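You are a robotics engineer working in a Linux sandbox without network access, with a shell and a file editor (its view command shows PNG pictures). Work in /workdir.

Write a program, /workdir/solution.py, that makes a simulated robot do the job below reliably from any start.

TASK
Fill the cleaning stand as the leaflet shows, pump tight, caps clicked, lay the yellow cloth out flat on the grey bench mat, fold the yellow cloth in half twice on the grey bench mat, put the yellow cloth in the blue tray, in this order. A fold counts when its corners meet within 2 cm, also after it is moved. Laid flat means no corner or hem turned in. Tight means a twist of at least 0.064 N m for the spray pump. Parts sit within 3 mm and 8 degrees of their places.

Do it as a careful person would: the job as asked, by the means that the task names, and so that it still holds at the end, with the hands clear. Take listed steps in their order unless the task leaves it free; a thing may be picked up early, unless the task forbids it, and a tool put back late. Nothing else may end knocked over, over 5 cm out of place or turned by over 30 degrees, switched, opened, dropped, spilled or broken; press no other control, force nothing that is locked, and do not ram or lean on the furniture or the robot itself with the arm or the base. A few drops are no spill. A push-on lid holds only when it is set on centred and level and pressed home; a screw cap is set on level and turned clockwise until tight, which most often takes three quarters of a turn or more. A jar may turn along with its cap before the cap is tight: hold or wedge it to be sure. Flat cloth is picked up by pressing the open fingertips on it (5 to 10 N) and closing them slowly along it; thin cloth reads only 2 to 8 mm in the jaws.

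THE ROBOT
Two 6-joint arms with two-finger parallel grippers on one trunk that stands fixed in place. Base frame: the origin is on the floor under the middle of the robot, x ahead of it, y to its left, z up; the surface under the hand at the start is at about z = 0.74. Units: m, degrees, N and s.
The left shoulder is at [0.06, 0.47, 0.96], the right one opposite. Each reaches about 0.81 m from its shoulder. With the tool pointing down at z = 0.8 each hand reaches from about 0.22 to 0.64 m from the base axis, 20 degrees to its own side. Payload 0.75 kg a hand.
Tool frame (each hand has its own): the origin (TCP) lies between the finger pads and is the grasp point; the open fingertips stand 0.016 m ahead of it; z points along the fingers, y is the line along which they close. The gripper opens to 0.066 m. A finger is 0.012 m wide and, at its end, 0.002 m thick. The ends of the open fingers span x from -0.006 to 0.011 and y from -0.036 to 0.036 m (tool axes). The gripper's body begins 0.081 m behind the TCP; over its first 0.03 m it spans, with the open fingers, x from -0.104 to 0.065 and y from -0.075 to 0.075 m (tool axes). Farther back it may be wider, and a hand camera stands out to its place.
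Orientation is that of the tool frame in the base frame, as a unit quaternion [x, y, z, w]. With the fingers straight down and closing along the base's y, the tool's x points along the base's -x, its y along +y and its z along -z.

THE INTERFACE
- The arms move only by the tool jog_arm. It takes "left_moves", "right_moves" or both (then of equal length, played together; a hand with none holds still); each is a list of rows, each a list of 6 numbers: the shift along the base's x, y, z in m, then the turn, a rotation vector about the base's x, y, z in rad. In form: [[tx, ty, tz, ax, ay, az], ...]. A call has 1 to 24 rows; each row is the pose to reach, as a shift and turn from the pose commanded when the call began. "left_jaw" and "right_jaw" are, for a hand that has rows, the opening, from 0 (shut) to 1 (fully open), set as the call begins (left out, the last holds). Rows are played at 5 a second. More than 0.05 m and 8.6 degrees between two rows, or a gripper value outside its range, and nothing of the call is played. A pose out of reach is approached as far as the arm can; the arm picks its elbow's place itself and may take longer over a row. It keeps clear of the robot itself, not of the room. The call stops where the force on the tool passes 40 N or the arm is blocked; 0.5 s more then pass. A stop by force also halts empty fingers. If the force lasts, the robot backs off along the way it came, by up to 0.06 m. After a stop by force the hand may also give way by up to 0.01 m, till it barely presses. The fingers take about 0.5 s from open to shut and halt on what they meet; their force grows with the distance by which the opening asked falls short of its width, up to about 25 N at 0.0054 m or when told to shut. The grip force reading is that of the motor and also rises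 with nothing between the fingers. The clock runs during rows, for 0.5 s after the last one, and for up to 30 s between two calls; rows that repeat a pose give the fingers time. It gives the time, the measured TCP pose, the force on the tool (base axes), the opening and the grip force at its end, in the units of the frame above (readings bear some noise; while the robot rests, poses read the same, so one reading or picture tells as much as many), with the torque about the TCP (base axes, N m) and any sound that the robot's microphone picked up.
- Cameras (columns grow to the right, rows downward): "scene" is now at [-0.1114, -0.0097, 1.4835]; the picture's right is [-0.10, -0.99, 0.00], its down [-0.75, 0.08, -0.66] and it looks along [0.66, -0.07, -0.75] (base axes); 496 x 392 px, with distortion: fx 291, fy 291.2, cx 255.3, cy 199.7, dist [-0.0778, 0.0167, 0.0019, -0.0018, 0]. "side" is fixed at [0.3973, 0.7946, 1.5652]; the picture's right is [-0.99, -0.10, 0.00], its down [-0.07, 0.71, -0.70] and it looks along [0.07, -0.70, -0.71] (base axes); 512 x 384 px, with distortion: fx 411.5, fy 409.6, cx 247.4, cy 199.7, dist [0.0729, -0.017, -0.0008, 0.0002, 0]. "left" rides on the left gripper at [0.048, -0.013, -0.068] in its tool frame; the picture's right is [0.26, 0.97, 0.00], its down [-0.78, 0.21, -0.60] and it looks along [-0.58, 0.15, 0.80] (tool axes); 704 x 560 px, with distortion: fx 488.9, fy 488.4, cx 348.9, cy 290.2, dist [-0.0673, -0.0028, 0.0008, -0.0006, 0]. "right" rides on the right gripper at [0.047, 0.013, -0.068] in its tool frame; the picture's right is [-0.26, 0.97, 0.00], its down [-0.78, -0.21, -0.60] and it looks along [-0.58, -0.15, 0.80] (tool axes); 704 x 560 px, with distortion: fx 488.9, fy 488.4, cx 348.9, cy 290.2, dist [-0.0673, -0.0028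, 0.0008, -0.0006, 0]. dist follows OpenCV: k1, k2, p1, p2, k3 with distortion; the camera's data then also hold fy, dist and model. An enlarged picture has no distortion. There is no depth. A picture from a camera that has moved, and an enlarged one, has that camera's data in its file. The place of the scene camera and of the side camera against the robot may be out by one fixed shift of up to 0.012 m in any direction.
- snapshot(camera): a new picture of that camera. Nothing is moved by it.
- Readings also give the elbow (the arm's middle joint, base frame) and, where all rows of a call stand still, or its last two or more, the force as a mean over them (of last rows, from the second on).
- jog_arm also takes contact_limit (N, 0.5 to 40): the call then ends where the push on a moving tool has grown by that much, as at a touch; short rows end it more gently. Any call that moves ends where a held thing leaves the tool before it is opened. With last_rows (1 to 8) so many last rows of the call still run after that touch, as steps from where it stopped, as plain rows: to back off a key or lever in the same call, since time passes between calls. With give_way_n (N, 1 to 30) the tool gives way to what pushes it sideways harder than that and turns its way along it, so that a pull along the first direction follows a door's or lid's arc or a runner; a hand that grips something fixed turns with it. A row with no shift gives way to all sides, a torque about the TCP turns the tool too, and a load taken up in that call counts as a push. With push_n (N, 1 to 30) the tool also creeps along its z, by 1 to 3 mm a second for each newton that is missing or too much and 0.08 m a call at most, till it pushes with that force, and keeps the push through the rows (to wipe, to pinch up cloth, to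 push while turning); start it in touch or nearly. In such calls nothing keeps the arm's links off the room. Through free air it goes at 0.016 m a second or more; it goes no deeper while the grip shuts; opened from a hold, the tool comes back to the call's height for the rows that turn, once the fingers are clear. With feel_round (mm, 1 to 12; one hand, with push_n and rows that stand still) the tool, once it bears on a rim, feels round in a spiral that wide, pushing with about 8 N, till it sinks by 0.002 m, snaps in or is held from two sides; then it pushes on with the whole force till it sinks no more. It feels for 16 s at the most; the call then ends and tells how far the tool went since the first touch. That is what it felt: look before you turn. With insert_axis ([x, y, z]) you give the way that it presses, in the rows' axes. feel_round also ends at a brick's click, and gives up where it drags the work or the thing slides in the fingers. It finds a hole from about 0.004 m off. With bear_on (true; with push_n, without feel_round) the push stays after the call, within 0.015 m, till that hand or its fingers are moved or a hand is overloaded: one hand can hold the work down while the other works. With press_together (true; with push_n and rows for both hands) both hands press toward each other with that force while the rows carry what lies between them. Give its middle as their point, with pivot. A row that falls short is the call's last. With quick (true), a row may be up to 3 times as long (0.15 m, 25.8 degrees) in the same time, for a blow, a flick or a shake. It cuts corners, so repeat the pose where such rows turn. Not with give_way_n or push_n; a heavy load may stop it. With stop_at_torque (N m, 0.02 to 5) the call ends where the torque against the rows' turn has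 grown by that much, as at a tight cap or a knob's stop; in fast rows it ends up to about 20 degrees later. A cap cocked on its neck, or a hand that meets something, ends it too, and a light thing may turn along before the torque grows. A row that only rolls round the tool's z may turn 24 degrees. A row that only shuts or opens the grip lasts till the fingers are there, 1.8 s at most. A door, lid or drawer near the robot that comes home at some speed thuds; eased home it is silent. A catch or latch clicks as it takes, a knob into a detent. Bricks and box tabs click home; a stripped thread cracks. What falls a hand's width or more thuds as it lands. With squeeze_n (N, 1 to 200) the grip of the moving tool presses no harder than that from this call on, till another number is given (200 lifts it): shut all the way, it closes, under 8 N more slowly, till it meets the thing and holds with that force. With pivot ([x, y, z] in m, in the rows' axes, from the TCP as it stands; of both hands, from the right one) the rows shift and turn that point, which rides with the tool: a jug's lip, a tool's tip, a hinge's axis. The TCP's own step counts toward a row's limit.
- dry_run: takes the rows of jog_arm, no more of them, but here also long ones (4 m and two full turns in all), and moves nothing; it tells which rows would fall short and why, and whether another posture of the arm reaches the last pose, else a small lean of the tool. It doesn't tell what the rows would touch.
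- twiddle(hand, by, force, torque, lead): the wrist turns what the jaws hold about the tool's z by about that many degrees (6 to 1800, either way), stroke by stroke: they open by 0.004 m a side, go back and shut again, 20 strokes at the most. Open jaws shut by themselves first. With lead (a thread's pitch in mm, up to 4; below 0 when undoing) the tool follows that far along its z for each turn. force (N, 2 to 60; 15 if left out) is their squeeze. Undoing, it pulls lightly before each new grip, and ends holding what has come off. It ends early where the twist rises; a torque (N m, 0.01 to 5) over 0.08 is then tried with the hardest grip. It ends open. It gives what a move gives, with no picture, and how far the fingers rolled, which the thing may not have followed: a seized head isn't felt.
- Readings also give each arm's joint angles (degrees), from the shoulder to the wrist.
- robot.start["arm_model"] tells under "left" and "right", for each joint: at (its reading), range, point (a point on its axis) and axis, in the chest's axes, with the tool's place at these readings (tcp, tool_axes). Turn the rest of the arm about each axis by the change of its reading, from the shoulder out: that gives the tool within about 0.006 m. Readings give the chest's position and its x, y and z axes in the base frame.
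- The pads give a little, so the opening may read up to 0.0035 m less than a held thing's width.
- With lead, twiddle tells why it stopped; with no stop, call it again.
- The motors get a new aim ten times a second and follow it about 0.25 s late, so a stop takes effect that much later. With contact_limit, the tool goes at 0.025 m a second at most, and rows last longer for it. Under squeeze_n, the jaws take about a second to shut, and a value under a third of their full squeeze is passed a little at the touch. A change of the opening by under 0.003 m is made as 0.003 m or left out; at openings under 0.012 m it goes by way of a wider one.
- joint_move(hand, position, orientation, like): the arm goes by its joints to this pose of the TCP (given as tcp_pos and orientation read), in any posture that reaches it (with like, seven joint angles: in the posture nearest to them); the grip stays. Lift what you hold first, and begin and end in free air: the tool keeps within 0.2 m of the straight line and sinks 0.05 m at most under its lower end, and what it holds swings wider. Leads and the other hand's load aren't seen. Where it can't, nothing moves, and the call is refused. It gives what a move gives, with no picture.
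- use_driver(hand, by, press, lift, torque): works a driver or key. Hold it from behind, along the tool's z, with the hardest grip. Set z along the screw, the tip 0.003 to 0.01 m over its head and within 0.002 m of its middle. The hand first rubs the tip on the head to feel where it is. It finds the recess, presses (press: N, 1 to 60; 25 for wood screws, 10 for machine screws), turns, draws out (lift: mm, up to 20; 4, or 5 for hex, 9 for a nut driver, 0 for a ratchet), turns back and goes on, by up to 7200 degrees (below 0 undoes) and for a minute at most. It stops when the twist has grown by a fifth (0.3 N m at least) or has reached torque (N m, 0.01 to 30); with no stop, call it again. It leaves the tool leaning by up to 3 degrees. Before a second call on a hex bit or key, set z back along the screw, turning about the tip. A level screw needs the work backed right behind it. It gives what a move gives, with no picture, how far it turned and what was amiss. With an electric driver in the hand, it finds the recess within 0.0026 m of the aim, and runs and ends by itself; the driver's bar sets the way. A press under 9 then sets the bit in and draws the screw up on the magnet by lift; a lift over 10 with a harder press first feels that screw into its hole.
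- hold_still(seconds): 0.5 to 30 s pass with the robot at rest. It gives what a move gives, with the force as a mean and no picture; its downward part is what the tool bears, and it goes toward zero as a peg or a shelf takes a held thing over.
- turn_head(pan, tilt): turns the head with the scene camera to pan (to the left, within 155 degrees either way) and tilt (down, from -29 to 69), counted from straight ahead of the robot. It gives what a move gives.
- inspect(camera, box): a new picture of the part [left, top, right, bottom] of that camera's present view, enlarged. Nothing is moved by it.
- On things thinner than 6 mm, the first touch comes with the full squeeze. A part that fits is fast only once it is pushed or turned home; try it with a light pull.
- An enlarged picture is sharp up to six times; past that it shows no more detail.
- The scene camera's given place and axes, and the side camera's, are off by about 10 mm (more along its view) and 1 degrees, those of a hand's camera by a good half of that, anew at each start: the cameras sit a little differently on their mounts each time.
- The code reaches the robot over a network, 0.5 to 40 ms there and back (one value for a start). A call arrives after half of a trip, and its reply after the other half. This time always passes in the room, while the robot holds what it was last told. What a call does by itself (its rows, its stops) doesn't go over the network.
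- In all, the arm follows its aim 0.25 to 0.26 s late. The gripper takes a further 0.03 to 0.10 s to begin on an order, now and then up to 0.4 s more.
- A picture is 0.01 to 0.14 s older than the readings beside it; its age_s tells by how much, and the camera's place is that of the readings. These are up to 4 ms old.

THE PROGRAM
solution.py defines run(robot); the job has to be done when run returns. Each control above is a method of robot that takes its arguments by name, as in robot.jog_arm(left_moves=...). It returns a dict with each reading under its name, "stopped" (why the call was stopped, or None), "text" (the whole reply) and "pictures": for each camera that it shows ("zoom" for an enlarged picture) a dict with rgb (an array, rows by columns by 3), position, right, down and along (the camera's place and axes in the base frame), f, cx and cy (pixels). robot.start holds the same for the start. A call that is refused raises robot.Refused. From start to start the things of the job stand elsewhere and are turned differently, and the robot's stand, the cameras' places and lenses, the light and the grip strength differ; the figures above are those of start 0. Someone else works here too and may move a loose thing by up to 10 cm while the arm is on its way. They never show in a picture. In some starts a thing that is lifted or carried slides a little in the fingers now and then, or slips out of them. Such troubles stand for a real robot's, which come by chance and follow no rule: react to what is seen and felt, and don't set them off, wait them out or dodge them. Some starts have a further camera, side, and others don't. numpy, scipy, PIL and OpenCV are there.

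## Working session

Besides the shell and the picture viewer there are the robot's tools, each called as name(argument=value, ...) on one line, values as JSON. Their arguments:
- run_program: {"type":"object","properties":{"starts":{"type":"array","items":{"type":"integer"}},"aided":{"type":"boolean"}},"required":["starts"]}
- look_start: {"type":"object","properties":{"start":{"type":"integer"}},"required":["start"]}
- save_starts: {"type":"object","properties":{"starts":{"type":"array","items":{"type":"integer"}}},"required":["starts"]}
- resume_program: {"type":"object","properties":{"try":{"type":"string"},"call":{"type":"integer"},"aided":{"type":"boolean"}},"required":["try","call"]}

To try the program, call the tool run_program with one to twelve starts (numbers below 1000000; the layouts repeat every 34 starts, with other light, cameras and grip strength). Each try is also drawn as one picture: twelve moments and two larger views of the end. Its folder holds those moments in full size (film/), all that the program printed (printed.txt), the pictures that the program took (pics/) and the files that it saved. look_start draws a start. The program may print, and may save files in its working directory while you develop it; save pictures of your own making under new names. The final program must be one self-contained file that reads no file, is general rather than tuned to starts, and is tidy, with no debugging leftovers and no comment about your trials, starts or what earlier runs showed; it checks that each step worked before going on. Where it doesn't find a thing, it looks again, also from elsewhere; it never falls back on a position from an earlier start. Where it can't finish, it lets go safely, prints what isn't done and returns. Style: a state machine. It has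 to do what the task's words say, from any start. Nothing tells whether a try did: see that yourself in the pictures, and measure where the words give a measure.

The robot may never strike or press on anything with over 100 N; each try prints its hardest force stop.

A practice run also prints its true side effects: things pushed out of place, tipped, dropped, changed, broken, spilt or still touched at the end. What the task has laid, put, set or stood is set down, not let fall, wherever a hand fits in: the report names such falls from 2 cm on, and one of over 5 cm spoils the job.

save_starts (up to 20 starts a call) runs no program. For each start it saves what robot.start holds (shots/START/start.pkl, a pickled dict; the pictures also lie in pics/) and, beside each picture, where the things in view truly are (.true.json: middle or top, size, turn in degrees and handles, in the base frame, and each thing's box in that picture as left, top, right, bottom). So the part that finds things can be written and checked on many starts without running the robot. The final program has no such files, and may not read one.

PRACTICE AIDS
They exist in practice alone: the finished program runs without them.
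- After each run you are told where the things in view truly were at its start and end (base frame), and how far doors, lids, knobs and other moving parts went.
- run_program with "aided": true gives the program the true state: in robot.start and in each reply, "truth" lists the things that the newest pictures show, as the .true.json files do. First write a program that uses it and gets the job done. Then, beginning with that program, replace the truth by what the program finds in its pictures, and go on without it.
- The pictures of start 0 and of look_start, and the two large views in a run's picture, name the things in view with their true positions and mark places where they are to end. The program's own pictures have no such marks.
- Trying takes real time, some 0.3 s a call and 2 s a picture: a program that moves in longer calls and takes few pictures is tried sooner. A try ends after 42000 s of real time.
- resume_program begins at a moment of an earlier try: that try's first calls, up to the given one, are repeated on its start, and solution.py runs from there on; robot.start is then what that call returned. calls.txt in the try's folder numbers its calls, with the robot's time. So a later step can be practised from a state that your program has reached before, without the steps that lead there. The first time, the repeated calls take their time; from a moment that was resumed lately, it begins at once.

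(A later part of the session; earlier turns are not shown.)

```bash
cd /workdir; cat parts/p75_stand.py
```

```text
# ---------------------------------------------------------------- filling the stand

CLICK_FORCES = range(9, 76, 6)
COLLAR_GRIP, COLLAR_SQUEEZE = (0.0645, 0.014, 0.002), 16
STROKE_STEP, TURN_BETWEEN_LOOKS = 8 * DEG, 300 * DEG
THREAD_TRAVEL, BOTTLE_PLAY = 0.0035, 0.006
TIGHT_TWIST, STUCK_STROKES = 0.14, 2  # the twist as the wrist reads it, with its own friction
NUDGES = np.array([[0, 0, 0]] * 3 + [[1, 1, 0], [-1, -1, 0], [1, -1, 0], [-1, 1, 0]] * 2) * 1.3 * MM


class Fitter(Mover):
    """Picks the parts up and mounts them."""

    def __init__(self, bench):
        super().__init__(bench)
        self.hand, self.load, self.origin, self.sighted = "left", None, None, None
        self.wedge, self.thread_started, self.stuck = 9, False, 0.0

    @property
    def arm(self):
        return self.cell.arms[self.hand]

    def use(self, hand):
        self.park(set(HANDS) - {hand})
        self.hand = hand

    def glide(self, *legs):
        """Go straight from pose to pose; each leg is a pose and the length of the rows that lead to it."""
        starts = [self.arm.pose] + [pose for pose, _ in legs]
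        self.cell.follow({self.hand: [pose for start, (end, step) in zip(starts, legs)
                                      for pose in straight(self.hand, start, end, step)]})

    def plan(self, name):
        """The next transfer of a part, and whether it leads to the part's seat."""
        start, end = self.bench.things[name].pose, Pose(self.bench.seat(name).p, np.eye(3))
        direct = self.planner.transfer(name, start, end, entry_of(name))
        if direct and direct.cost < 90:
            return direct, True
        relay = self.planner.relay(name, start, end, entry_of(name))
        if not direct and not relay:
            raise Trouble(f"no grip on the {name} is within reach")
        return (relay, False) if relay and (not direct or relay.cost < direct.cost) else (direct, True)

    def hover_over(self, grip, tool, gap):
        """Go near a part with open fingers, and look whether and exactly where it is; returns the tool pose to suit."""
        name = grip.name
        thing = self.bench.things[name]
        before = thing.pose
        self.travel({self.hand: tool * HOVER}, grip.opening(gap))
        views, others = [self.cell.view(self.hand)], self.bench.others(name)
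        self.bench.glimpses = views
        found, seated = Thing(thing.shape, before), self.bench.is_by_seat(name)
        edges = fit_edges(found, views, wobble(1.5 * MM, 1.5 * MM, 2 * DEG), others) if seated else home_in(found, views, others)
        if seated and edges < 0.55:
            found, edges = self.bench.on_seat(name, self.bench.seat(name), views)
        note("  hover", name, edges, before.offset_to(found.pose)[:3] * 1e3)
        if edges < (0.35 if seated else 0.52):
            self.bench.forget(name)
            raise Trouble(f"the {name} is not where it was")
        thing.pose = found.pose
        tool = (found.pose * before.inverse() * tool if is_lying(thing)
                else tool.shifted(found.point(grip.height) - before.world(UP * grip.height)))
        self.check_room(name, tool, -0.002)
        return tool

    def check_room(self, name, tool, least):
        base = [MOUNTS[name][0]] if MOUNTS[name][0] in PARTS else []
        if self.bench.arm_room(self.hand, tool, self.arm.width, [name] + base) < least:
            raise Trouble(f"the {name} needs another grip")

    def reach_round(self, grip, tool):
        """Bring the open fingers round a part."""
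        self.glide((tool.toward(tool * HOVER, 0.25), 0.025), (tool, 0.008))
        note("  at", self.arm.pose.offset_to(tool)[:3] * 1e3)
        if length(self.arm.pose.p - tool.p) > 0.007:
            raise Trouble(f"the fingers did not get round the {grip.name}")

    def close_on(self, grip, squeeze):
        opening, self.cell.heard, self.bench.glimpses = self.arm.width, "", []
        self.cell.grip({self.hand: 0}, 2, squeeze_n=squeeze)
        note("  width", self.arm.width * 1e3, grip.width * 1e3)
        if not 0.65 * grip.width < self.arm.width < grip.width + 0.004:
            self.let_go(opening)
            self.bench.glimpses = [self.cell.view(self.hand)]
            self.bench.forget(grip.name)
            raise Trouble(f"the fingers did not close on the {grip.name}")

    def pick(self, transfer):
        grip = transfer.grip
        self.use(transfer.hand)
        self.reach_round(grip, self.hover_over(grip, transfer.pick.tool, transfer.pick.gap))
        self.close_on(grip, grip.part.squeeze)
        part = self.bench.things.pop(grip.name)
        axis = self.arm.pose.R.T @ part.pose.R[:, 2] * [1, 0, 1]
        middle = self.arm.pose.local(part.point(grip.height)) * [1, 0, 1]
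        grip.held = Pose(middle - unit(axis) * grip.height, turn_between(grip.held.R[:, 2], axis) @ grip.held.R)
        self.load, self.origin = grip, part.pose
        self.glide((self.arm.pose.shifted(UP * 0.03), 0.012))
        self.check_hold()

    def has_lost_load(self):
        return self.arm.width < self.load.width * (0.78 if "left the tool" in self.cell.heard else 0.4)

    def check_hold(self):
        if self.has_lost_load():
            raise Trouble(f"the {self.load.name} has slipped out of the fingers")

    def carry(self, goal):
        self.travel({self.hand: goal}, load=self.load)
        self.check_hold()

    def let_go(self, width):
        """Open the fingers and draw them back."""
        self.cell.grip({self.hand: width}, squeeze_n=200)
        self.load = None
        clear = self.arm.pose * HOVER
        self.glide((self.arm.pose.toward(clear, 0.3), 0.01), (clear, 0.025))
        if not self.arm.anchored:
            self.cell.anchor(self.hand, clear)

    def set_down(self, tool, place):
        """Put the load down at a place on the bench, with the tool about at that pose."""
        def sight():
            self.refit_load([self.cell.view(self.hand)])
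            return place

        grip, block = self.load, self.bench.things.get("block")
        if block and block.distance(place.p[None])[0] < 0:
            self.carry(tool.shifted(UP * 0.045))
            self.insert(sight, block.shape.height - HOLE_FLOOR)
        else:
            self.carry(tool.shifted(UP * 0.028))
            self.glide((self.tool_for(sight()).shifted(-UP * 0.002), 0.007))
        self.let_go(grip.opening(0.012))
        self.bench.things[grip.name] = Thing(grip.part.shape, place)
        if home_in(self.bench.things[grip.name], [self.cell.view(self.hand)], self.bench.others(grip.name)) < 0.45:
            self.bench.forget(grip.name)
            raise Trouble(f"the {grip.name} did not stay where it was put")

    def put_back(self):
        """Put the load down where it was taken, or else on a free spot; if that has failed before, right below the hand."""
        grip, origin, self.origin = self.load, self.origin, None
        if self.has_lost_load():
            self.let_go(grip.opening(0.012))
            self.bench.glimpses = [self.cell.view(self.hand)]
            return
        for place in [origin] + self.planner.free_places(grip.name) if origin else []:
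            stance = self.planner.stance(self.hand, grip, place, LEAVING_GAPS, 0.03)
            if stance.tool:
                return self.set_down(stance.tool, place)
        drop = (self.arm.pose * grip.held).world(grip.part.skin)[:, 2].min() - TABLE
        path = straight(self.hand, self.arm.pose, self.arm.pose.shifted(-UP * drop), 0.007)
        self.cell.play({self.hand: self.arm.aims_along(path)}, contact_limit=20)
        self.let_go(grip.opening(0.012))

    def tool_for(self, place):
        """The tool pose, turned as little as may be, that holds the load's axis on that of the place."""
        held, tool = self.load.held, self.arm.pose
        R = turn_between(tool.R @ held.R[:, 2], place.R[:, 2]) @ tool.R
        return Pose(place.p - R @ held.p, R)

    def refit_load(self, views):
        """Find how the part sits in the fingers now."""
        grip, held, tool, others = self.load, self.load.held, self.arm.pose, self.bench.others()
        thing, pivot = Thing(grip.part.held_shape, tool * held), tool.R @ held.R[:, 2] * grip.height
        x, y, z = tool.R.T
        freedom = twists([x * 1.5 * MM, y * 0.5 * MM, z * 1.5 * MM], [y * 2.5 * DEG, x * 0.7 * DEG, z * 0.7 * DEG], pivot)
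        edges = fit_edges(thing, views, freedom, others)
        if edges < 0.6:
            other = Thing(thing.shape, tool * held)
            for step in (2.0, 1.0):
                steps = np.arange(-6, 7)[:, None] * step
                take_best(other, views, grid_of(twists(steps * x * MM), twists(steps * z * MM),
                                                twists(turns=steps * y * 2 * DEG, about=pivot)), others, step * MM)
            edges, thing = max((edges, thing), (fit_edges(other, views, freedom, others) - 0.03, other), key=lambda pair: pair[0])
        note("  in hand", edges, (tool.inverse() * thing.pose).p * 1e3 - held.p * 1e3,
             angle_between(thing.pose.R[:, 2], tool.R @ held.R[:, 2]) / DEG)
        if edges > 0.42:
            grip.held = tool.inverse() * thing.pose

    def range_load(self, hand_view, head_view):
        """The hand's camera tells poorly how far off the load's foot is; the head's camera may tell it better."""
        tool, others = self.arm.pose, self.bench.others()
        first, second = (Thing(self.load.part.held_shape, tool * self.load.held) for _ in range(2))
        ray = unit(first.pose.p - hand_view.pose.p)
        side = unit(np.cross(ray, first.pose.p - head_view.pose.p))
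        steps = np.arange(-5, 6)[:, None] * MM
        take_best(second, [head_view], grid_of(twists(steps * 0.8 * ray), twists(steps * 0.5 * side)), others)
        shares = [fit_edges(thing, [head_view], twists([ray * slack, side * slack / 2]), others, (1.2, 0.9))
                  for thing, slack in ((first, 0.1 * MM), (second, 1.5 * MM))]
        note("  ranged", np.round(shares, 2), (second.pose.p - first.pose.p) * 1e3)
        if shares[1] > max(0.55, shares[0] + 0.12):
            self.load.held = tool.inverse() * second.pose

    def sight_seat(self):
        """Look at the held part and its seat together; returns the seat as the hand's camera has it."""
        bench, name = self.bench, self.load.name
        base_name = MOUNTS[name][0]
        base = bench.things[base_name]
        rim = seat_of(name, base).p + UP * entry_of(name)
        views = [self.cell.view(self.hand), self.cell.view("scene", rim + UP * 0.02, 0.07)]
        others = bench.others(base_name) + [Thing(PARTS[name].shape, self.arm.pose * self.load.held)]
        if base_name != "stand":
            note("  base", fit_edges(base, views, wobble(0.7 * MM, 0.5 * MM, 1 * DEG), others))
        near = Thing(base.shape, base.pose)
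        near_edges = fit_edges(near, views[:1], twists(np.diag([1.5, 1.5, 0.5]) * MM), others)
        far = Thing(base.shape, near.pose)
        far_edges = fit_edges(far, views[1:], twists(views[1].pose.R.T[:2] * 2 * MM), others)
        note("  sight", near_edges, far_edges, (near.pose.p - base.pose.p) * 1e3, (far.pose.p - near.pose.p) * 1e3)
        if base_name == "stand" and max(near_edges, far_edges) < 0.4:
            raise Trouble("the stand is not where it was")
        if not self.sighted or min(near_edges, far_edges) > 0.6:
            self.sighted = seat_of(name, near), near.pose.p - far.pose.p
        seat, head_error = self.sighted
        views[1].pose = views[1].pose.shifted(head_error)
        self.refit_load(views)
        self.range_load(*views)
        return seat

    def insert(self, sight, entry):
        """Lower the load that deep into the seat that sight returns; where it lands on the rim, lift it and look again.

        A part that lands on the rim tips toward the hole and takes the hand along, which shows the way.
        """
        hint, caught = np.zeros(3), max(entry - 0.0075, 0.003)
        self.cell.heard, self.sighted = "", None
        for nudge in NUDGES:
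            seat, width = sight(), self.arm.width
            goal = self.tool_for(Pose(seat.p + nudge + hint, np.eye(3)))
            self.check_room(self.load.name, goal, -0.005)
            self.glide((goal.shifted(UP * (entry + 0.006)), 0.008), (goal.shifted(UP * caught), 0.004))
            off = self.arm.pose.p - goal.p - UP * caught
            note("  caught", off * 1e3)
            hint = unit(at_height(off, 0)) * 1.0 * MM if length(off[:2]) > 2 * MM else hint / 2
            if off[2] < 1.3 * MM and (length(off[:2]) < 2.8 * MM or off[2] < -2 * MM):
                self.glide((goal.shifted(-UP * 0.0015), 0.005))
                note("  in", goal.offset_to(self.arm.pose)[:3] * 1e3, (self.arm.width - width) * 1e3)
                if self.arm.pose.p[2] < goal.p[2] + 0.006 and self.arm.width > width - 0.002:
                    return seat
            self.glide((goal.shifted(UP * (entry + 0.017)), 0.008))
            self.check_hold()
        raise Trouble(f"the {self.load.name} does not go into its place")

    def press_home(self, name):
        """Press on the cap with the shut fingertips, harder and harder, till it clicks; returns whether it did."""
        cap, R = self.bench.things[name], self.arm.pose.R
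        tips = np.concatenate(finger_pieces(0)[:2]) @ R.T
        weights = np.exp((tips[:, 2].min() - tips[:, 2]) / (0.7 * MM))
        touch = Pose(cap.point(cap.shape.height) - weights @ tips / weights.sum(), R)
        self.travel({self.hand: touch.shifted(UP * 0.025)}, 0)
        self.cell.heard = ""
        self.glide((touch.shifted(UP * 0.008), 0.008), (touch.shifted(-UP * 0.001), 0.003))
        rest = self.arm.aim
        for force in CLICK_FORCES:
            if "snap" not in self.cell.heard and self.arm.anchored and self.arm.force[2] < 33:
                self.cell.play({self.hand: [rest + self.arm.pushing(-UP * force)] * 2})
                note("  press", force, (self.arm.pose.p - touch.p) * 1e3, self.arm.force)
        self.glide((self.arm.pose.shifted(UP * 0.02), 0.008))
        self.let_go(0.04)
        return "snap" in self.cell.heard

    def check_mount(self, name, seat):
        """Look whether the part sits in its place; if it leans or stands proud there, note how."""
        thing, edges = self.bench.on_seat(name, seat, [self.cell.view(self.hand)])
        note("  mounted", name, edges, (thing.pose.p - seat.p) * 1e3, angle_between(thing.pose.R[:, 2], UP) / DEG)
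        if edges < 0.4:
            self.bench.forget(name)
            raise Trouble(f"the {name} is not in its place")
        self.bench.things[name] = thing
        if not sits_right(name, thing, seat):
            self.bench.mounted.discard(name)
            raise Trouble(f"the {name} does not sit right")
        if name in HOLES:
            thing.pose.p[2] = seat.p[2]
        self.bench.mounted.add(name)

    def screwing_stroke(self):
        """A grip on the pump's collar from above, and the longest clockwise run of tool poses that is clear."""
        pump, best = self.bench.things["spray pump"], (0, None, None)
        for lean, bend in itertools.product((0, 8, 16, 24), (24, 16)):
            handicap = lean / 2 + 24 - bend
            if best[0] + handicap < 30:
                grip = Grip("spray pump", lean * DEG, *COLLAR_GRIP)
                tools = [Pose(pump.point(grip.height) - UP * grip.height, rot_z(-yaw)) * grip.held.inverse()
                         for yaw in np.arange(0, 2 * np.pi, STROKE_STEP)]
                clear = [all(within_reach("left", pose, bend * DEG) and self.bench.arm_room(
                    "left", pose, grip.opening(0.014), ["spray pump", "spray bottle"]) > 0.003
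                    for pose in (tool, tool * HOVER)) for tool in tools]
                for fits, run in itertools.groupby(zip(clear * 2, tools * 2), key=lambda pair: pair[0]):
                    run = [tool for _, tool in run]
                    if fits and len(run) > 7 and (len(run) - handicap > best[0] or not best[1]):
                        best = len(run) - handicap, grip, run
        if not best[1]:
            raise Trouble("the hand has no room to turn the pump")
        return best[1:]

    def wedging(self, aim):
        """How the wrist has to be led aside for one finger to jam the bottle in its hole.

        The push goes against the way that the wrist swings, so that it takes from the joints' friction in the force reading.
        """
        side = -unit(at_height(forward(self.hand, aim).R[:, 1], 0))
        wrist = jacobian(self.hand, aim)[:3, 3:5]
        lead = np.linalg.lstsq(wrist, side * BOTTLE_PLAY, rcond=None)[0] + COMPLIANCE[3:5] * (self.wedge * side @ wrist)
        return np.r_[0, 0, 0, lead, 0]

    def twist(self, tools):
        """Turn the held pump through these poses till it sticks; returns how many it went through.

        To start the thread, the pump is pressed down, and at first not wedged.
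        """
        arm, starting, done, stiff, free = self.arm, not self.thread_started, 0, 0, False
        plain = np.array(arm.aims_along([tool.shifted(-UP * 0.002 * starting) for tool in tools]))
        plain += arm.pushing(-UP * 4) * starting
        aims = [aim + self.wedging(aim) * (ramp(k, 6, 12) if starting else 1) for k, aim in enumerate(plain)]
        self.thread_started = True
        while done < len(aims) and stiff < 2:
            rows = aims[done:done + (2 if stiff else 3 if self.stuck else 5)]
            stopped = self.cell.play({self.hand: rows})
            if stopped or arm.width < 0.018:
                self.wedge *= 0.75 if stopped and "force" in stopped else 1
                self.stuck += stiff - 0.5 * (free and stiff)
                self.shake_off()
                raise Trouble("the stroke was cut short")
            done += len(rows)
            twist = -arm.torque @ forward(self.hand, arm.q).R[:, 2]
            note("  twisted", done, "%.2f" % twist, tools[done - 1].offset_to(arm.pose)[:3] * 1e3, arm.force, arm.width)
            probe("twist")
            stiff = stiff + 1 if twist > TIGHT_TWIST else 0
            free = free or done > 3 and not stiff
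        self.stuck = max(self.stuck + (stiff == 2) - 0.5 * free, 0)
        self.cell.play({self.hand: [plain[done - 1]]})
        return done

    def shake_off(self):
        """Open the fingers as wide as there is room, for the collar may cling to a fingertip."""
        roomy = [width for width in (0.044, 0.048, 0.054)
                 if self.bench.arm_room(self.hand, self.arm.pose, width, ["spray pump", "spray bottle"]) > 0.001]
        self.cell.grip({self.hand: max(roomy, default=0.04)}, 2, squeeze_n=200)

    def tighten(self):
        """Screw the pump on till stroke after stroke sticks, or it is time to look at it; returns whether they did.

        A stroke that sticks only after some way counts half: the pump may just have come home, or the bottle has turned along.
        """
        self.use("left")
        grip, tools = self.screwing_stroke()
        first = self.hover_over(grip, tools[0], 0.014)
        tools = [tool.shifted(first.p - tools[0].p) for tool in tools]
        turned = 0
        while True:
            self.reach_round(grip, tools[0])
            self.close_on(grip, COLLAR_SQUEEZE)
            done = self.twist(tools)
            self.shake_off()
            turned += done * STROKE_STEP
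            if self.stuck >= STUCK_STROKES or turned > TURN_BETWEEN_LOOKS * (1 + self.stuck):
                self.let_go(grip.opening(0.014))
                return self.stuck >= STUCK_STROKES
            self.cell.grip({self.hand: grip.opening(0.014)})
            self.cell.follow({self.hand: [tool.toward(tool * HOVER, 0.2) for tool in tools[done - 1::-1]]})

    def screwed_down(self):
        """How far the pump has gone down the bottle's neck."""
        seat = self.bench.seat("spray pump")
        self.check_mount("spray pump", seat)
        return seat.p[2] - self.bench.things["spray pump"].pose.p[2]
```

```bash
cd /workdir; cat parts/p80_outline.py parts/p90_job.py
```

```text
# ---------------------------------------------------------------- seeing the cloth

CLOTH_SIDE, LAYER = 0.30, 0.004
HEM_FOOT, LAYER_RISE = 0.002, 0.0058  # the height of the lowest hem's lower edge, and what each layer adds to the top
OUTLINE_STEP = 0.002


def cloth_mask(view):
    """The pixels of the largest yellow patch."""
    redness, blueness, bright = np.moveaxis(tones(view), -1, 0)
    yellow = (blueness < -0.4) & (redness > -0.15) & (redness < 0.1 - 0.22 * blueness) & (bright > -1.8)
    yellow = cv2.morphologyEx(yellow.astype(np.uint8), cv2.MORPH_OPEN, np.ones((3, 3)))
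    count, labels, stats, _ = cv2.connectedComponentsWithStats(yellow)
    if count < 2 or stats[1:, cv2.CC_STAT_AREA].max() < 300:
        raise Trouble("the cloth is not in sight")
    return ndimage.binary_fill_holes(labels == 1 + stats[1:, cv2.CC_STAT_AREA].argmax())


class Corner:
    """A corner of the cloth's outline: where it is, the ways along its two edges, and how like a sewn corner it is."""

    def __init__(self, points, shown, index):
        self.index, self.place = index, points[index]
        near, far = (points.take(index + np.array([steps, -steps]), 0, mode="wrap") for steps in (5, 22))
        self.edges = unit(far - near)
        self.inward = unit(np.cross(UP, self.edges[0] - self.edges[1]))
        tip_angle, angle = angle_between(*(near - self.place)), angle_between(*(far - self.place))
        self.quality = ramp(tip_angle, 140 * DEG, 100 * DEG) * ramp(angle, 135 * DEG, 100 * DEG)
        self.sharpness = ramp(angle, 80 * DEG, 50 * DEG)
        self.quality *= shown.take(index + np.arange(-10, 11), mode="wrap").all()


class Outline:
    """The cloth's outline, anticlockwise, as one picture shows it if the cloth lies so many layers high."""

    def __init__(self, view, layers=1):
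        self.view, self.mask = view, cloth_mask(view)
        contours = cv2.findContours(self.mask.astype(np.uint8), cv2.RETR_EXTERNAL, cv2.CHAIN_APPROX_NONE)[0]
        pixels = ndimage.gaussian_filter1d(max(contours, key=len)[:, 0].astype(float), 1.2, 0, mode="wrap")
        foot = view.on_level(pixels, TABLE + HEM_FOOT)
        pixels, foot = (own[::int(np.sign(area_of(foot)))] for own in (pixels, foot))
        slope = (outward_normals(foot, 6) * (foot - view.pose.p)).sum(1) / (view.pose.p[2] - TABLE)
        points = view.on_level(pixels, TABLE + HEM_FOOT + ramp(slope, -0.1, 0.1) * (layers * LAYER_RISE - HEM_FOOT))
        run = np.r_[0, np.cumsum(length(np.diff(points[:, :2], axis=0)))]
        self.points = np.array([np.interp(np.arange(0, run[-1], OUTLINE_STEP), run, axis) for axis in points.T]).T
        pixels, clear = view.project(self.points), ndimage.distance_transform_cdt(~view.hidden)
        self.shown = view.shows(pixels, 3) & ((view.pick(clear, pixels) * view.pixel_size(self.points) > 0.003) | ~view.hidden.any())
        self.points[:, 2] = TABLE + layers * LAYER
        self.layers, self.area, self.normals = layers, area_of(self.points), outward_normals(self.points, 3)
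        bend = sum(self.bends(steps) for steps in (4, 8, 14)) / 3
        peaks = np.flatnonzero((bend == ndimage.maximum_filter1d(bend, 25, mode="wrap")) & (bend > 35 * DEG))
        self.corners = [Corner(self.points, self.shown, index) for index in peaks]

    def bends(self, steps):
        """How far the outline turns left at each point, taken over so many steps either way."""
        before, after = self.points - np.roll(self.points, steps, 0), np.roll(self.points, -steps, 0) - self.points
        return np.arctan2(np.cross(before, after)[:, 2], (before * after).sum(1))

    def run_between(self, first, second):
        """The length of the outline from one corner on to the other."""
        return (second.index - first.index) % len(self.points) * OUTLINE_STEP

    def quad(self):
        """The four outermost points: near left, near right, far right, far left."""
        skew = cv2.minAreaRect(self.points[:, :2].astype(np.float32))[2]
        skew = ((skew + 45) % 90 - 45) * DEG
        return np.array([self.points[(self.points @ heading(skew + way * DEG)).argmax()] for way in (135, 225, 315, 45)])

    def hem_offset(self, corner, outward, along, reach, extent):
        """How far outside a corner its outermost hem runs, and how far along that way it first shows; or None."""
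        off, run = (self.points - corner) @ outward, (self.points - corner) @ along
        on_hem = self.shown & (self.normals @ outward > 0.85) & (np.abs(off) < reach) & (-reach < run) & (run < extent)
        first = run[on_hem].min(initial=extent)
        on_hem &= run < first + 0.01 + 0.01 * self.layers
        return (np.quantile(off[on_hem], 0.8), max(first, 0)) if on_hem.sum() >= 4 else None

    def height_on_ray(self, eye, point):
        """Where the ray from another eye to a point of the table first meets this picture's cloth, from below; or None."""
        ray = point + np.outer(np.arange(0, 0.07, 0.002), (eye - point) / (eye - point)[2])
        pixels = self.view.project(ray)
        meets = self.view.pick(self.mask, pixels) & self.view.shows(pixels)
        return ray[meets.argmax()] if meets.any() else None


def corner_near(outlines, place, inward, reach, least_quality=0.15):
    """Where the outlines have a corner that opens that way, within reach of the place; or None."""
    found = [corner.place for outline in outlines for corner in outline.corners
             if corner.quality > least_quality and length(corner.place - place) < reach and corner.inward @ inward > 0.8]
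    return np.mean(found, 0) if found else None


def square_corners(outlines, guesses, inwards, reach, extent):
    """Square corners where the outlines show their hems, and how many hems do; hidden corners go along with the others."""
    own = np.eye(len(guesses))
    ties = np.kron(np.r_[0.01 * own, 0.12 * np.diff(own, axis=0)], np.eye(2))
    corners, hems = guesses, []
    for span in (reach, min(reach, 0.012)):
        hems = []
        for k, outline, side in itertools.product(range(len(own)), outlines, (-1, 1)):
            outward, along = rot_z(side * 135 * DEG) @ inwards[k], rot_z(side * 45 * DEG) @ inwards[k]
            hem = outline.hem_offset(corners[k], outward, along, span, extent + span - 0.012)
            if hem:
                hems.append(np.r_[np.kron(own[k], outward[:2]), hem[0]] / (1 + hem[1] / 0.02))
        rows = np.array([*np.pad(ties, [(0, 0), (0, 1)]), *hems])
        shifts = np.linalg.lstsq(rows[:, :-1], rows[:, -1], rcond=None)[0]
        corners = corners + np.pad(shifts.reshape(-1, 2), [(0, 0), (0, 1)])
    return corners, len(hems)


def sides_of(quad):
    """The lengths of the near, right, far and left side."""
    return length(np.roll(quad, -1, 0) - quad)


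def area_of(points):
    """The area inside a closed line; below zero where it runs clockwise."""
    return np.cross(points, np.roll(points, -1, 0))[:, 2].sum() / 2


def outward_normals(points, steps):
    return unit(np.cross(np.roll(points, -steps, 0) - np.roll(points, steps, 0), UP))
# ---------------------------------------------------------------- the state machine

STEPS = [("mount", "spray bottle"), ("mount", "spray pump"), ("tighten", "spray pump"), ("mount", "blue cap"),
         ("click", "blue cap"), ("mount", "dust brush"), ("mount", "swab tube"), ("mount", "green cap"),
         ("click", "green cap"), ("mount", "dust blower")]
CLOTH_STEPS = ["lay the cloth out flat", "fold the cloth", "fold the cloth again", "put the cloth in the tray"]
MOST_TRIES = {"survey": 3, "mount": 11, "tighten": 14, "click": 3, "spread": 24, "fold": 10, "stow": 5, "recover": 40}


def folds_shown(outline):
    """How many neat folds the cloth has by its outline, or None if it has no neat shape."""
    quad = outline.quad()
    sides, fill = sides_of(quad), outline.area / area_of(quad)
    note("  SHAPE", sides * 1e3, length(quad[:2] - quad[2:]) * 1e3, "fill %.3f area %.3f" % (fill, outline.area / 0.09),
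         [round(c.quality, 1) for c in outline.corners])
    short, long = sides[::2], sides[1::2]
    square = all(corner_near([outline], point, unit(quad.mean(0) - point), 0.012, 0.5) is not None for point in quad)
    if square and outline.area > 0.93 * CLOTH_SIDE ** 2 and sides.min() > 0.281 and sides.max() < 0.32:
        return 0
    if fill > 0.9 and long.min() > 0.27 and long.max() < 0.325 and short.min() > 0.12 and short.max() < 0.175:
        return 1
    if fill > 0.88 and sides.min() > 0.115 and sides.max() < 0.185:
        return 2
    return None


class Job:
    """Each state does one thing, checks it and returns the next state; any trouble leads to recover."""

    def __init__(self, robot):
        self.cell = Cell(robot)
        self.bench = Bench(self.cell)
        self.fitter, self.folder = Fitter(self.bench), Folder(self.bench)
        self.tries, self.fastened = Counter(), set()
        self.name, self.transfer, self.outline = None, None, None
        self.searches, self.folds_made, self.cloth_done = 0, 0, 0
        self.resume = self.survey

    def run(self):
        state = self.survey
        while state:
            try:
                note("STATE", state.__name__, self.name)
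                state = state()
            except Trouble as trouble:
                note(f"Trouble in {state.__name__}: {trouble}.")
                state = self.recover if self.may_try("recover") else self.finish

    def may_try(self, action, name=None):
        self.tries[action, name] += 1
        return self.tries[action, name] <= MOST_TRIES[action]

    def is_done(self, action, name):
        return name in (self.bench.mounted if action == "mount" else self.fastened)

    def survey(self):
        if not self.may_try("survey"):
            return self.finish
        for hand in HANDS:
            self.cell.anchor(hand, PARKED[hand])
        self.bench.survey()
        probe("survey")
        self.resume = self.choose
        return self.choose

    def choose(self):
        """The first step at the stand that is still to be done and may still be tried."""
        self.fastened &= self.bench.mounted
        for action, name in STEPS:
            ready = self.bench.has_seat(name) if action == "mount" else name in self.bench.mounted
            if ready and not self.is_done(action, name) and self.may_try(action, name):
                self.name = name
                return {"mount": self.fetch, "tighten": self.tighten, "click": self.click}[action]
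        return self.review_stand

    def review_stand(self):
        """Go on to the cloth if, with the hands out of the way, all that was mounted still shows in its place."""
        mounted = set(self.bench.mounted)
        self.fitter.park()
        self.bench.refresh()
        if self.bench.mounted == mounted:
            self.resume = self.judge_cloth
        return self.resume

    def fetch(self):
        """Pick the part up; if that hand cannot mount it so, put it where it can be taken better."""
        fitter, bench = self.fitter, self.bench
        if self.name not in bench.things or self.tries["mount", self.name] % 4 == 0:
            return self.search
        self.transfer, direct = fitter.plan(self.name)
        between = self.transfer.place.tool * self.transfer.grip.held
        fitter.pick(self.transfer)
        if direct:
            return self.mount
        fitter.set_down(self.transfer.place.tool, between)
        return self.choose

    def search(self):
        """Look for a missing part with the hands' cameras, over another stretch of the mat each time."""
        self.fitter.park()
        self.bench.forget(self.name)
        self.searches += 1
        self.bench.refresh(self.bench.look_round(self.bench.mat_point(0.26, (0.65, 0.2, 0.45, 0.1)[self.searches % 4])))
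        if self.name not in self.bench.things:
            raise Trouble(f"the {self.name} is not in sight")
        return self.choose

    def mount(self):
        fitter, name = self.fitter, self.name
        fitter.carry(self.transfer.place.tool.shifted(UP * (entry_of(name) + 0.025)))
        seat = fitter.insert(fitter.sight_seat, entry_of(name))
        fitter.let_go(self.transfer.grip.opening(0.009))
        fitter.check_mount(name, seat)
        probe("mounted", name)
        if name.endswith("cap") and "snap" in self.cell.heard:
            self.fastened.add(name)
        return self.choose

    def tighten(self):
        fitter = self.fitter
        stuck, down = fitter.tighten(), fitter.screwed_down()
        note("  screwed", stuck, down * 1e3)
        probe("mounted", self.name)
        if stuck and down > THREAD_TRAVEL:
            self.fastened.add(self.name)
        elif stuck:
            fitter.stuck = 1.0
        return self.choose

    def click(self):
        fitter, name = self.fitter, self.name
        clicked = fitter.press_home(name)
        fitter.check_mount(name, self.bench.seat(name))
        probe("mounted", name)
        if clicked:
            self.fastened.add(name)
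        return self.choose

    def judge_cloth(self):
        """Look how far the cloth has got; only folds that were made from the flat count."""
        self.outline = self.folder.look(2 ** self.folds_made)
        probe("judge")
        folds = folds_shown(self.outline)
        overhangs = not cell_values(self.bench.mat, self.outline.points + AHEAD * 0.012).all()
        if folds is None or folds > self.folds_made or folds == 0 and overhangs and self.tries["spread", None] < 10:
            self.cloth_done = self.folds_made = 0
            return self.spread if self.may_try("spread") else self.finish
        self.cloth_done = folds + 1
        if folds < 2:
            return self.fold if self.may_try("fold") else self.finish
        if np.abs(self.bench.things["tray"].pose.local(self.outline.points)[:, :2]).max() < 0.107:
            self.cloth_done = len(CLOTH_STEPS)
            return self.finish
        return self.stow if self.may_try("stow") else self.finish

    def spread(self):
        if self.bench.things["tray"].distance(self.outline.points).min() < 0.02:
            self.bench.find_again("tray")
        self.folder.open_up(self.outline, boldness=min(0.15 * (self.tries["spread", None] - 1), 1.0))
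        return self.judge_cloth

    def fold(self):
        """Make the next fold; a cloth that lies where it cannot be folded is laid out anew."""
        folder, quad = self.folder, self.outline.quad()
        try:
            plan = (folder.plan_first_fold if self.cloth_done == 1 else folder.plan_second_fold)(quad)
        except Trouble as trouble:
            note("  no plan", trouble)
            return self.spread
        self.folds_made = self.cloth_done
        folder.fold(quad, *plan)
        return self.judge_cloth

    def stow(self):
        self.bench.find_again("tray")
        self.folder.stow(self.outline)
        return self.judge_cloth

    def let_go_safely(self):
        self.folder.put_down()
        if self.fitter.load:
            self.fitter.put_back()
        for hand in HANDS:
            self.fitter.withdraw(hand)

    def recover(self):
        """Empty the hands, take them out of the way, and look where things are now."""
        self.let_go_safely()
        if self.resume == self.choose:
            self.bench.refresh()
        return self.resume

    def finish(self):
        try:
            self.let_go_safely()
        except Trouble as trouble:
            note(f"The hands are not clear: {trouble}.")
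        left = [f"{action} the {name}" for action, name in STEPS if not self.is_done(action, name)]
        left += CLOTH_STEPS[self.cloth_done:]
        note("Not done: " + ", ".join(left) + "." if left else "The job is done.")


def run(robot):
    Job(robot).run()
```

```bash
cd /workdir; sed -n 1,300p parts/p85_cloth.py
```

```text
# ---------------------------------------------------------------- holding the cloth

TIP = Pose(FINGERTIP, np.eye(3))
PEEK = Pose([0.028, 0, -0.09], np.eye(3))
# How far a hand with the cloth in it may lean outward from its shoulder and sideways, the least first.
LEANS = sorted(itertools.product(np.arange(-24, 77, 4) * DEG, np.arange(-32, 33, 8) * DEG),
               key=lambda lean: np.hypot(lean[0], 1.5 * lean[1]))
SIDE = {"left": 1, "right": -1}
AHEAD, LEFT = np.eye(3)[:2]
LEAST_GAP, GOOD_GAP = 0.036, 0.06  # between the two arms
PINCH_STEP = {1: 0.003, 2: 0.013, 4: 0.015}  # by how much the finger on so many layers stands higher than the one beside them


def cheapest(planner, options):
    """The plan, without its cost, for the best of the options; the planner raises Trouble where it finds none."""
    plans = []
    for option in options:
        with suppress(Trouble):
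            plans.append(planner(*option))
    if not plans:
        raise Trouble("the cloth is out of reach")
    return min(plans, key=lambda plan: plan[0])[1:]


def gap_between(points, others):
    return min(cKDTree(points).query(others, distance_upper_bound=GOOD_GAP)[0].min(), GOOD_GAP)


def patch(corner, first, second):
    """Points all over the parallelogram that two sides span from a corner."""
    shares = np.linspace(0, 1, 16)
    return (corner + shares[:, None, None] * first + shares[:, None] * second).reshape(-1, 3)


class Pinch:
    """A hold on a hem: one fingertip starts just outside it, the other one a bite inside."""

    def __init__(self, hem, inward, bite, layers=1, gap=0.008):
        self.inward, self.layers, self.opening, self.step = inward, layers, bite + gap, PINCH_STEP[layers]
        self.spot = at_height(hem + inward * (bite - self.opening / 2), TABLE)
        self.tool, self.yaw, self.pinned = None, 0.0, None
        self.flap, self.beside = bite, 0.0

    def tool_at(self, yaw, tilt):
        """The tool with its open fingertips on the table, the outer one lower by the cloth's thickness."""
        R = tool_down(yaw, tilt)
        R = turn(np.cross(self.closing(R), UP) * self.step / self.opening) @ R
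        return Pose(at_height(self.spot - R @ FINGERTIP, TABLE + fingertip_drop(R, self.opening)), R)

    def closing(self, R):
        """The way from the outer finger to the inner one."""
        return R[:, 1] * np.sign(R[:, 1] @ self.inward)

    def shift(self, shift):
        self.spot, self.tool = self.spot + at_height(shift, 0), self.tool.shifted(at_height(shift, 0))


class Holder(Mover):
    """Takes hold of the cloth, carries it and lets it go."""

    def __init__(self, bench):
        super().__init__(bench)
        self.holding = []

    def look(self, layers=1):
        """The cloth's whole outline, with the hands out of the way."""
        self.park()
        rough = Outline(self.cell.view("scene"))
        view = self.cell.view("scene", rough.points, 0.04)
        self.bench.mark_cloth([view])
        return Outline(view, layers)

    def tip(self, hand):
        return self.cell.arms[hand].pose * TIP

    def arms_gap(self, poses, width):
        """How far the arms keep from each other, truly or as the robot reckons it from its readings."""
        if len(poses) < 2:
            return np.inf
        read = {hand: forward(hand, inverse(hand, poses[hand]) - self.cell.calibration.offsets(hand)) for hand in HANDS}
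        return min(gap_between(*(arm_skin(hand, both[hand], width) for hand in HANDS)) for both in (poses, read))

    def closing_room(self, tool, opening):
        """How far the line along which the fingertips close keeps from the things."""
        return self.bench.room(tool.world(FINGERTIP + np.outer(np.linspace(-0.5, 0.5, 9) * opening, LEFT)), ["cloth"]).min()

    def ways_to(self, hand, pinch, most_skew, end):
        """Costs, yaws and tool poses for a pinch, the plainest first; end is a place and a turn for the wrist to get to."""
        ways = [(abs(tilt) + abs(skew) * 45 / max(most_skew, 45), bearing(pinch.inward) + (skew + flip) * DEG, tilt * DEG)
                for skew in range(-most_skew, most_skew + 1, 15) for flip in (-90, 90) for tilt in range(-30, 46, 5)]
        for cost, yaw, tilt in sorted(ways):
            tool = pinch.tool_at(yaw, tilt)
            if (all(within_reach(hand, pose, 20 * DEG) for pose in (tool, tool * PEEK))
                    and self.closing_room(tool, pinch.opening) > 0.012):
                first = inverse(hand, tool)[5]
                last = inverse(hand, Pose(end[0], tool_down(yaw + end[1])))[5] if end else first
                if not end or abs(last) < 150 * DEG and abs(last - first) < np.pi:
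                    room = self.bench.arm_room(hand, tool, pinch.opening, ["cloth"])
                    if room > 0.001 and self.bench.arm_room(hand, tool * PEEK, JAW_SPAN, ["cloth"]) > 0.008:
                        yield cost + posture_cost(hand, tool) + abs(last) / DEG / 10 + 15 * (room < 0.005), yaw, tool

    def plan_pinches(self, pinches, most_skew, ends=None):
        """Give the pinches the best tool poses that go together; returns what they cost."""
        ways = [[(*way, arm_skin(hand, way[2], pinch.opening)) for way in itertools.islice(
            self.ways_to(hand, pinch, most_skew, ends and ends[hand]), 8 if len(pinches) == 1 else 60)]
            for hand, pinch in pinches.items()]
        best = np.inf, None
        for choice in sorted(itertools.product(*ways), key=lambda choice: sum(way[0] for way in choice)):
            cost = sum(way[0] for way in choice)
            if cost < best[0] and (len(choice) == 1 or gap_between(choice[0][3], choice[1][3]) > LEAST_GAP):
                gap = min(self.arms_gap({hand: way[2] * back for hand, way in zip(pinches, choice)}, width)
                          for back, width in ((UNTURNED, 0.045), (PEEK, JAW_SPAN)))
                cost += 1.5 * max(GOOD_GAP - gap, 0) / MM
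                best = (cost, choice) if gap > LEAST_GAP and cost < best[0] else best
        if not best[1]:
            raise Trouble("the cloth is out of reach")
        for pinch, way in zip(pinches.values(), best[1]):
            pinch.yaw, pinch.tool = way[1:3]
        return best[0]

    def held_at(self, hand, tip, R):
        """The tool with its fingertips there that leans least from R, within reach and clear of the things."""
        outward = unit(at_height(tip - SHOULDER[hand], 0))
        for out, aside in LEANS:
            pose = Pose(tip, turn(np.cross(outward, UP) * out + outward * aside) @ R) * TIP.inverse()
            roll, pitch = inverse(hand, pose)[3:5]
            if (within_reach(hand, pose, 22 * DEG) and abs(roll) < 70 * DEG and 23 * DEG < pitch < 116 * DEG
                    and self.bench.arm_room(hand, pose, 0.025, ["cloth"]) > 0.003):
                return pose
        raise Trouble(f"the {hand} hand cannot hold the cloth where it has to")

    def shifted_hold(self, hand, shift):
        """The tool with its fingertips shifted from where they are, or as near to that as the arm gets."""
        tip = self.tip(hand).shifted(shift)
        try:
            return self.held_at(hand, tip.p, tip.R)
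        except Trouble:
            return pulled_in(hand, tip * TIP.inverse())

    def posed(self, pinches, tips, turning=0.0, upright=True):
        """Tool poses that have the pinched spots at these places, turned by that much; two hands lean apart."""
        middle = np.mean(list(tips.values()), 0)
        for apart in (12, 24, 36) if upright else (0, 8, 16):
            poses = {hand: self.held_at(hand, tips[hand], turn(np.cross(unit(middle - tips[hand]), UP) * apart * DEG)
                                        @ rot_z(turning) @ (tool_down(pinch.yaw) if upright else pinch.tool.R))
                     for hand, pinch in pinches.items()}
            if self.arms_gap(poses, 0.02) > LEAST_GAP:
                return poses
        raise Trouble("the hands would come too near each other")

    def sweep(self, waypoints, step=0.03):
        """Lead the fingertips straight from one set of tool poses to the next, and check that they keep the cloth."""
        if not waypoints:
            return
        arms = self.cell.arms
        paths = {hand: [arms[hand].pose] for hand in waypoints[0]}
        for poses in waypoints:
            legs = {hand: (path[-1] * TIP, poses[hand] * TIP) for hand, path in paths.items()}
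            shares = max((eased(start.offset_to(end), step) for start, end in legs.values()), key=len)
            for hand, (start, end) in legs.items():
                paths[hand] += [start.toward(end, share) * TIP.inverse() for share in shares]
        self.cell.follow({hand: path[1:] for hand, path in paths.items()})
        note("  swept", [(hand, (arms[hand].pose.p - path[-1].p) * 1e3, arms[hand].width) for hand, path in paths.items()])
        if any(arms[hand].width < 0.0008 for hand in self.holding):
            raise Trouble("the cloth has slipped out of the fingers")

    def peek(self, pinches):
        """Go above the pinches with open fingers; returns the outline that each hand's camera sees."""
        self.park(set(HANDS) - set(pinches))
        self.travel({hand: pinch.tool * PEEK for hand, pinch in pinches.items()}, JAW_SPAN)
        return {hand: Outline(self.cell.view(hand), pinch.layers) for hand, pinch in pinches.items()}

    def take(self, pinches):
        """Press the open fingertips on the cloth, close them along it and lift it a little."""
        cell, arms = self.cell, self.cell.arms
        if min(self.closing_room(pinch.tool, pinch.opening) for pinch in pinches.values()) < 0.008:
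            raise Trouble("the fingers would catch more than the cloth")
        above = {z: {hand: pinch.tool.shifted(UP * z * MM) for hand, pinch in pinches.items()} for z in (70, 35, 20, 1)}
        cell.move_both(above[70], 0.03, {hand: pinch.opening for hand, pinch in pinches.items()}, squeeze_n=200)
        self.sweep([above[20]], 0.02)
        self.sweep([above[1]], 0.008)
        self.press_down(pinches)
        for hand, pinch in pinches.items():
            pinch.pinned = self.tip(hand).p + pinch.closing(arms[hand].pose.R) * arms[hand].width / 2
        self.holding = list(pinches)
        self.close_slowly(pinches)
        note("  pinched", [(hand, (arms[hand].pose.p - pinches[hand].tool.p) * 1e3, arms[hand].width) for hand in pinches])
        self.sweep([above[35]], 0.015)
        for hand in pinches:
            if not arms[hand].anchored:
                cell.anchor(hand, arms[hand].pose.shifted(UP * 0.015))
        probe("taken")

    def press_down(self, pinches):
        """Push harder, a few newtons at a time, till the fingertips are down and sink no more."""
        arms, pressing = self.cell.arms, list(pinches)
        for _ in range(4):
            before = {hand: arms[hand].pose.p[2] for hand in pressing}
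            self.cell.play({hand: [arms[hand].aim + arms[hand].pushing(-UP * 4)] for hand in pressing})
            note("  press", [(hand, (arms[hand].pose.p - pinches[hand].tool.p) * 1e3, arms[hand].force) for hand in pressing])
            pressing = [hand for hand in pressing if arms[hand].force[2] < 12
                        and not before[hand] - 0.0015 < arms[hand].pose.p[2] < pinches[hand].tool.p[2] + 0.002]
            if not pressing:
                break

    def close_slowly(self, pinches):
        for share in (0.65, 0.3, 0):
            self.cell.grip({hand: pinch.opening * share for hand, pinch in pinches.items()}, 1 if share else 2)

    def let_go(self, outward=np.zeros(3)):
        """Open the fingers, ease them off the held hem that way, and open them wide before they rise."""
        hands, self.holding = self.holding, []
        for wider, shift in ((0.024, outward * 0.006 + UP * 0.014), (0.022, UP * 0.055)):
            self.cell.grip({hand: self.cell.arms[hand].width + wider for hand in hands}, 2, squeeze_n=200)
            self.sweep([{hand: self.shifted_hold(hand, shift) for hand in hands}], 0.02)

    def put_down(self):
        """Lower whatever is held of the cloth, and let go of it."""
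        hands, self.holding = [hand for hand in self.holding if self.cell.arms[hand].width > 0.0008], []
        if hands:
            self.sweep([{hand: self.shifted_hold(hand, UP * (TABLE + 0.03 - self.tip(hand).p[2])) for hand in hands}])
            self.holding = hands
            self.let_go()


# ---------------------------------------------------------------- spreading the cloth

BITE, BESIDE = 0.035, 0.016
HANGING, HALF_HEM = CLOTH_SIDE - BITE, 0.13
# The way of a single held corner, from the work place: high enough for the cloth to hang free, then down to its near left.
TRAIL = np.array([[0.15, 0, 0.42], [0.24, -0.12, 0.4], [0.18, -0.05, 0.27], [0.035, 0.125, 0.014]])


def turning_to_square(left, right):
    """How far two corners have to be turned to lie side by side."""
    return wrap(np.pi / 2 - bearing(left.place - right.place))


def laying_line(start, end, hanging):
    """Distances along the table and heights through which a hanging cloth is laid down taut, with a drag at first."""
    slack = max(start - end - hanging - 0.02, 0)
    return [(start, hanging + 0.002), (start - 0.028, hanging - 0.01), (start - slack - 0.06, hanging - 0.04),
            (end + 0.06, 0.06), (end, 0.014)]


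class Spreader(Holder):
    """Gets the cloth flat by hanging it from two corners, or by drawing one corner out."""

    def __init__(self, bench):
        super().__init__(bench)
        self.chance = np.random.default_rng(0)
        self.area_when_hung, self.last_held, self.setbacks = 0.0, [], 0

    def near_edge(self):
        """How near to the robot the cloth may lie on the mat."""
        return max(self.bench.mat_point(0.008, 0)[0], PLATFORM_EDGE[0] + 0.085)

    def crowding(self, points):
        """How much the things crowd a cloth that covers these points."""
        return sum(max(0, 1 - thing.distance(points + UP * 0.01).min() / 0.04) ** 2 for thing in self.bench.others())

    def work_place(self):
        """The middle of the near hem, for a cloth that lies clear of the things and near to both hands."""
        square = patch(-LEFT * CLOTH_SIDE / 2, AHEAD * CLOTH_SIDE, LEFT * CLOTH_SIDE)
        near, tray = self.near_edge(), self.bench.things["tray"].pose.p
        places = [np.array([near + x, tray[1] + y, TABLE]) for x in (0, 0.01) for y in np.arange(0.24, 0.42, 0.005)]
        return min(places, key=lambda place: self.crowding(square + place) + abs(place[1]) - place[0])

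    def choices(self, outline, place, stuck):
        """The corners and pairs of corners by which to take the cloth, each with its worth."""
        def trust(corner):
            spent = self.setbacks and any(length(at_height(corner.place - spot, 0)) < 0.07 for spot in self.last_held)
            return (0.1 + 0.9 * corner.quality) * (0.35 if spent else 1)

        options = [(0.001, (Corner(outline.points, outline.shown, index),)) for index in range(0, len(outline.points), 20)]
        for corner in outline.corners:
            pull = at_height(place + LEFT * 0.13 - corner.place, 0)
            gain = ramp(length(pull), 0.03, 0.1) * (1 - 0.5 * unit(pull) @ corner.inward) / 1.5
            gain *= ramp(outline.area / CLOTH_SIDE ** 2, 0.85, 0.65)
            options.append((trust(corner) * (1 + corner.sharpness if stuck else 0.25 * gain + 0.01), (corner,)))
        for pair in itertools.permutations(outline.corners, 2):
            if 0.12 < length(pair[0].place - pair[1].place) < 0.33:
                run = min(outline.run_between(*pair), outline.run_between(*pair[::-1]))
                ease = 1 - 0.15 * abs(turning_to_square(*pair)) - (pair[0].place[0] + pair[1].place[0]) / 2 + place[0]
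                options.append((trust(pair[0]) * trust(pair[1]) * ease * (0.1 + np.exp(-((run - CLOTH_SIDE) / 0.07) ** 2)), pair))
        return options

    def open_up(self, outline, boldness):
        """Do the likeliest thing to get the cloth flat; with more boldness, unlikelier things get their turn.

        Corners by which the cloth has hung in vain are trusted less; a cloth that stays small is stuck in itself.
        """
        self.setbacks = self.setbacks + 1 if outline.area < 1.06 * self.area_when_hung else 0
        stuck = self.setbacks > 0 and outline.area / CLOTH_SIDE ** 2 < (0.62 if self.setbacks < 3 else 0.88)
        self.area_when_hung = 0.0
        place = self.work_place()
        options = [(worth * np.exp(boldness * self.chance.normal()), corners)
                   for worth, corners in self.choices(outline, place, stuck)]
        for worth, corners in sorted(options, key=lambda option: -option[0]):
            try:
```

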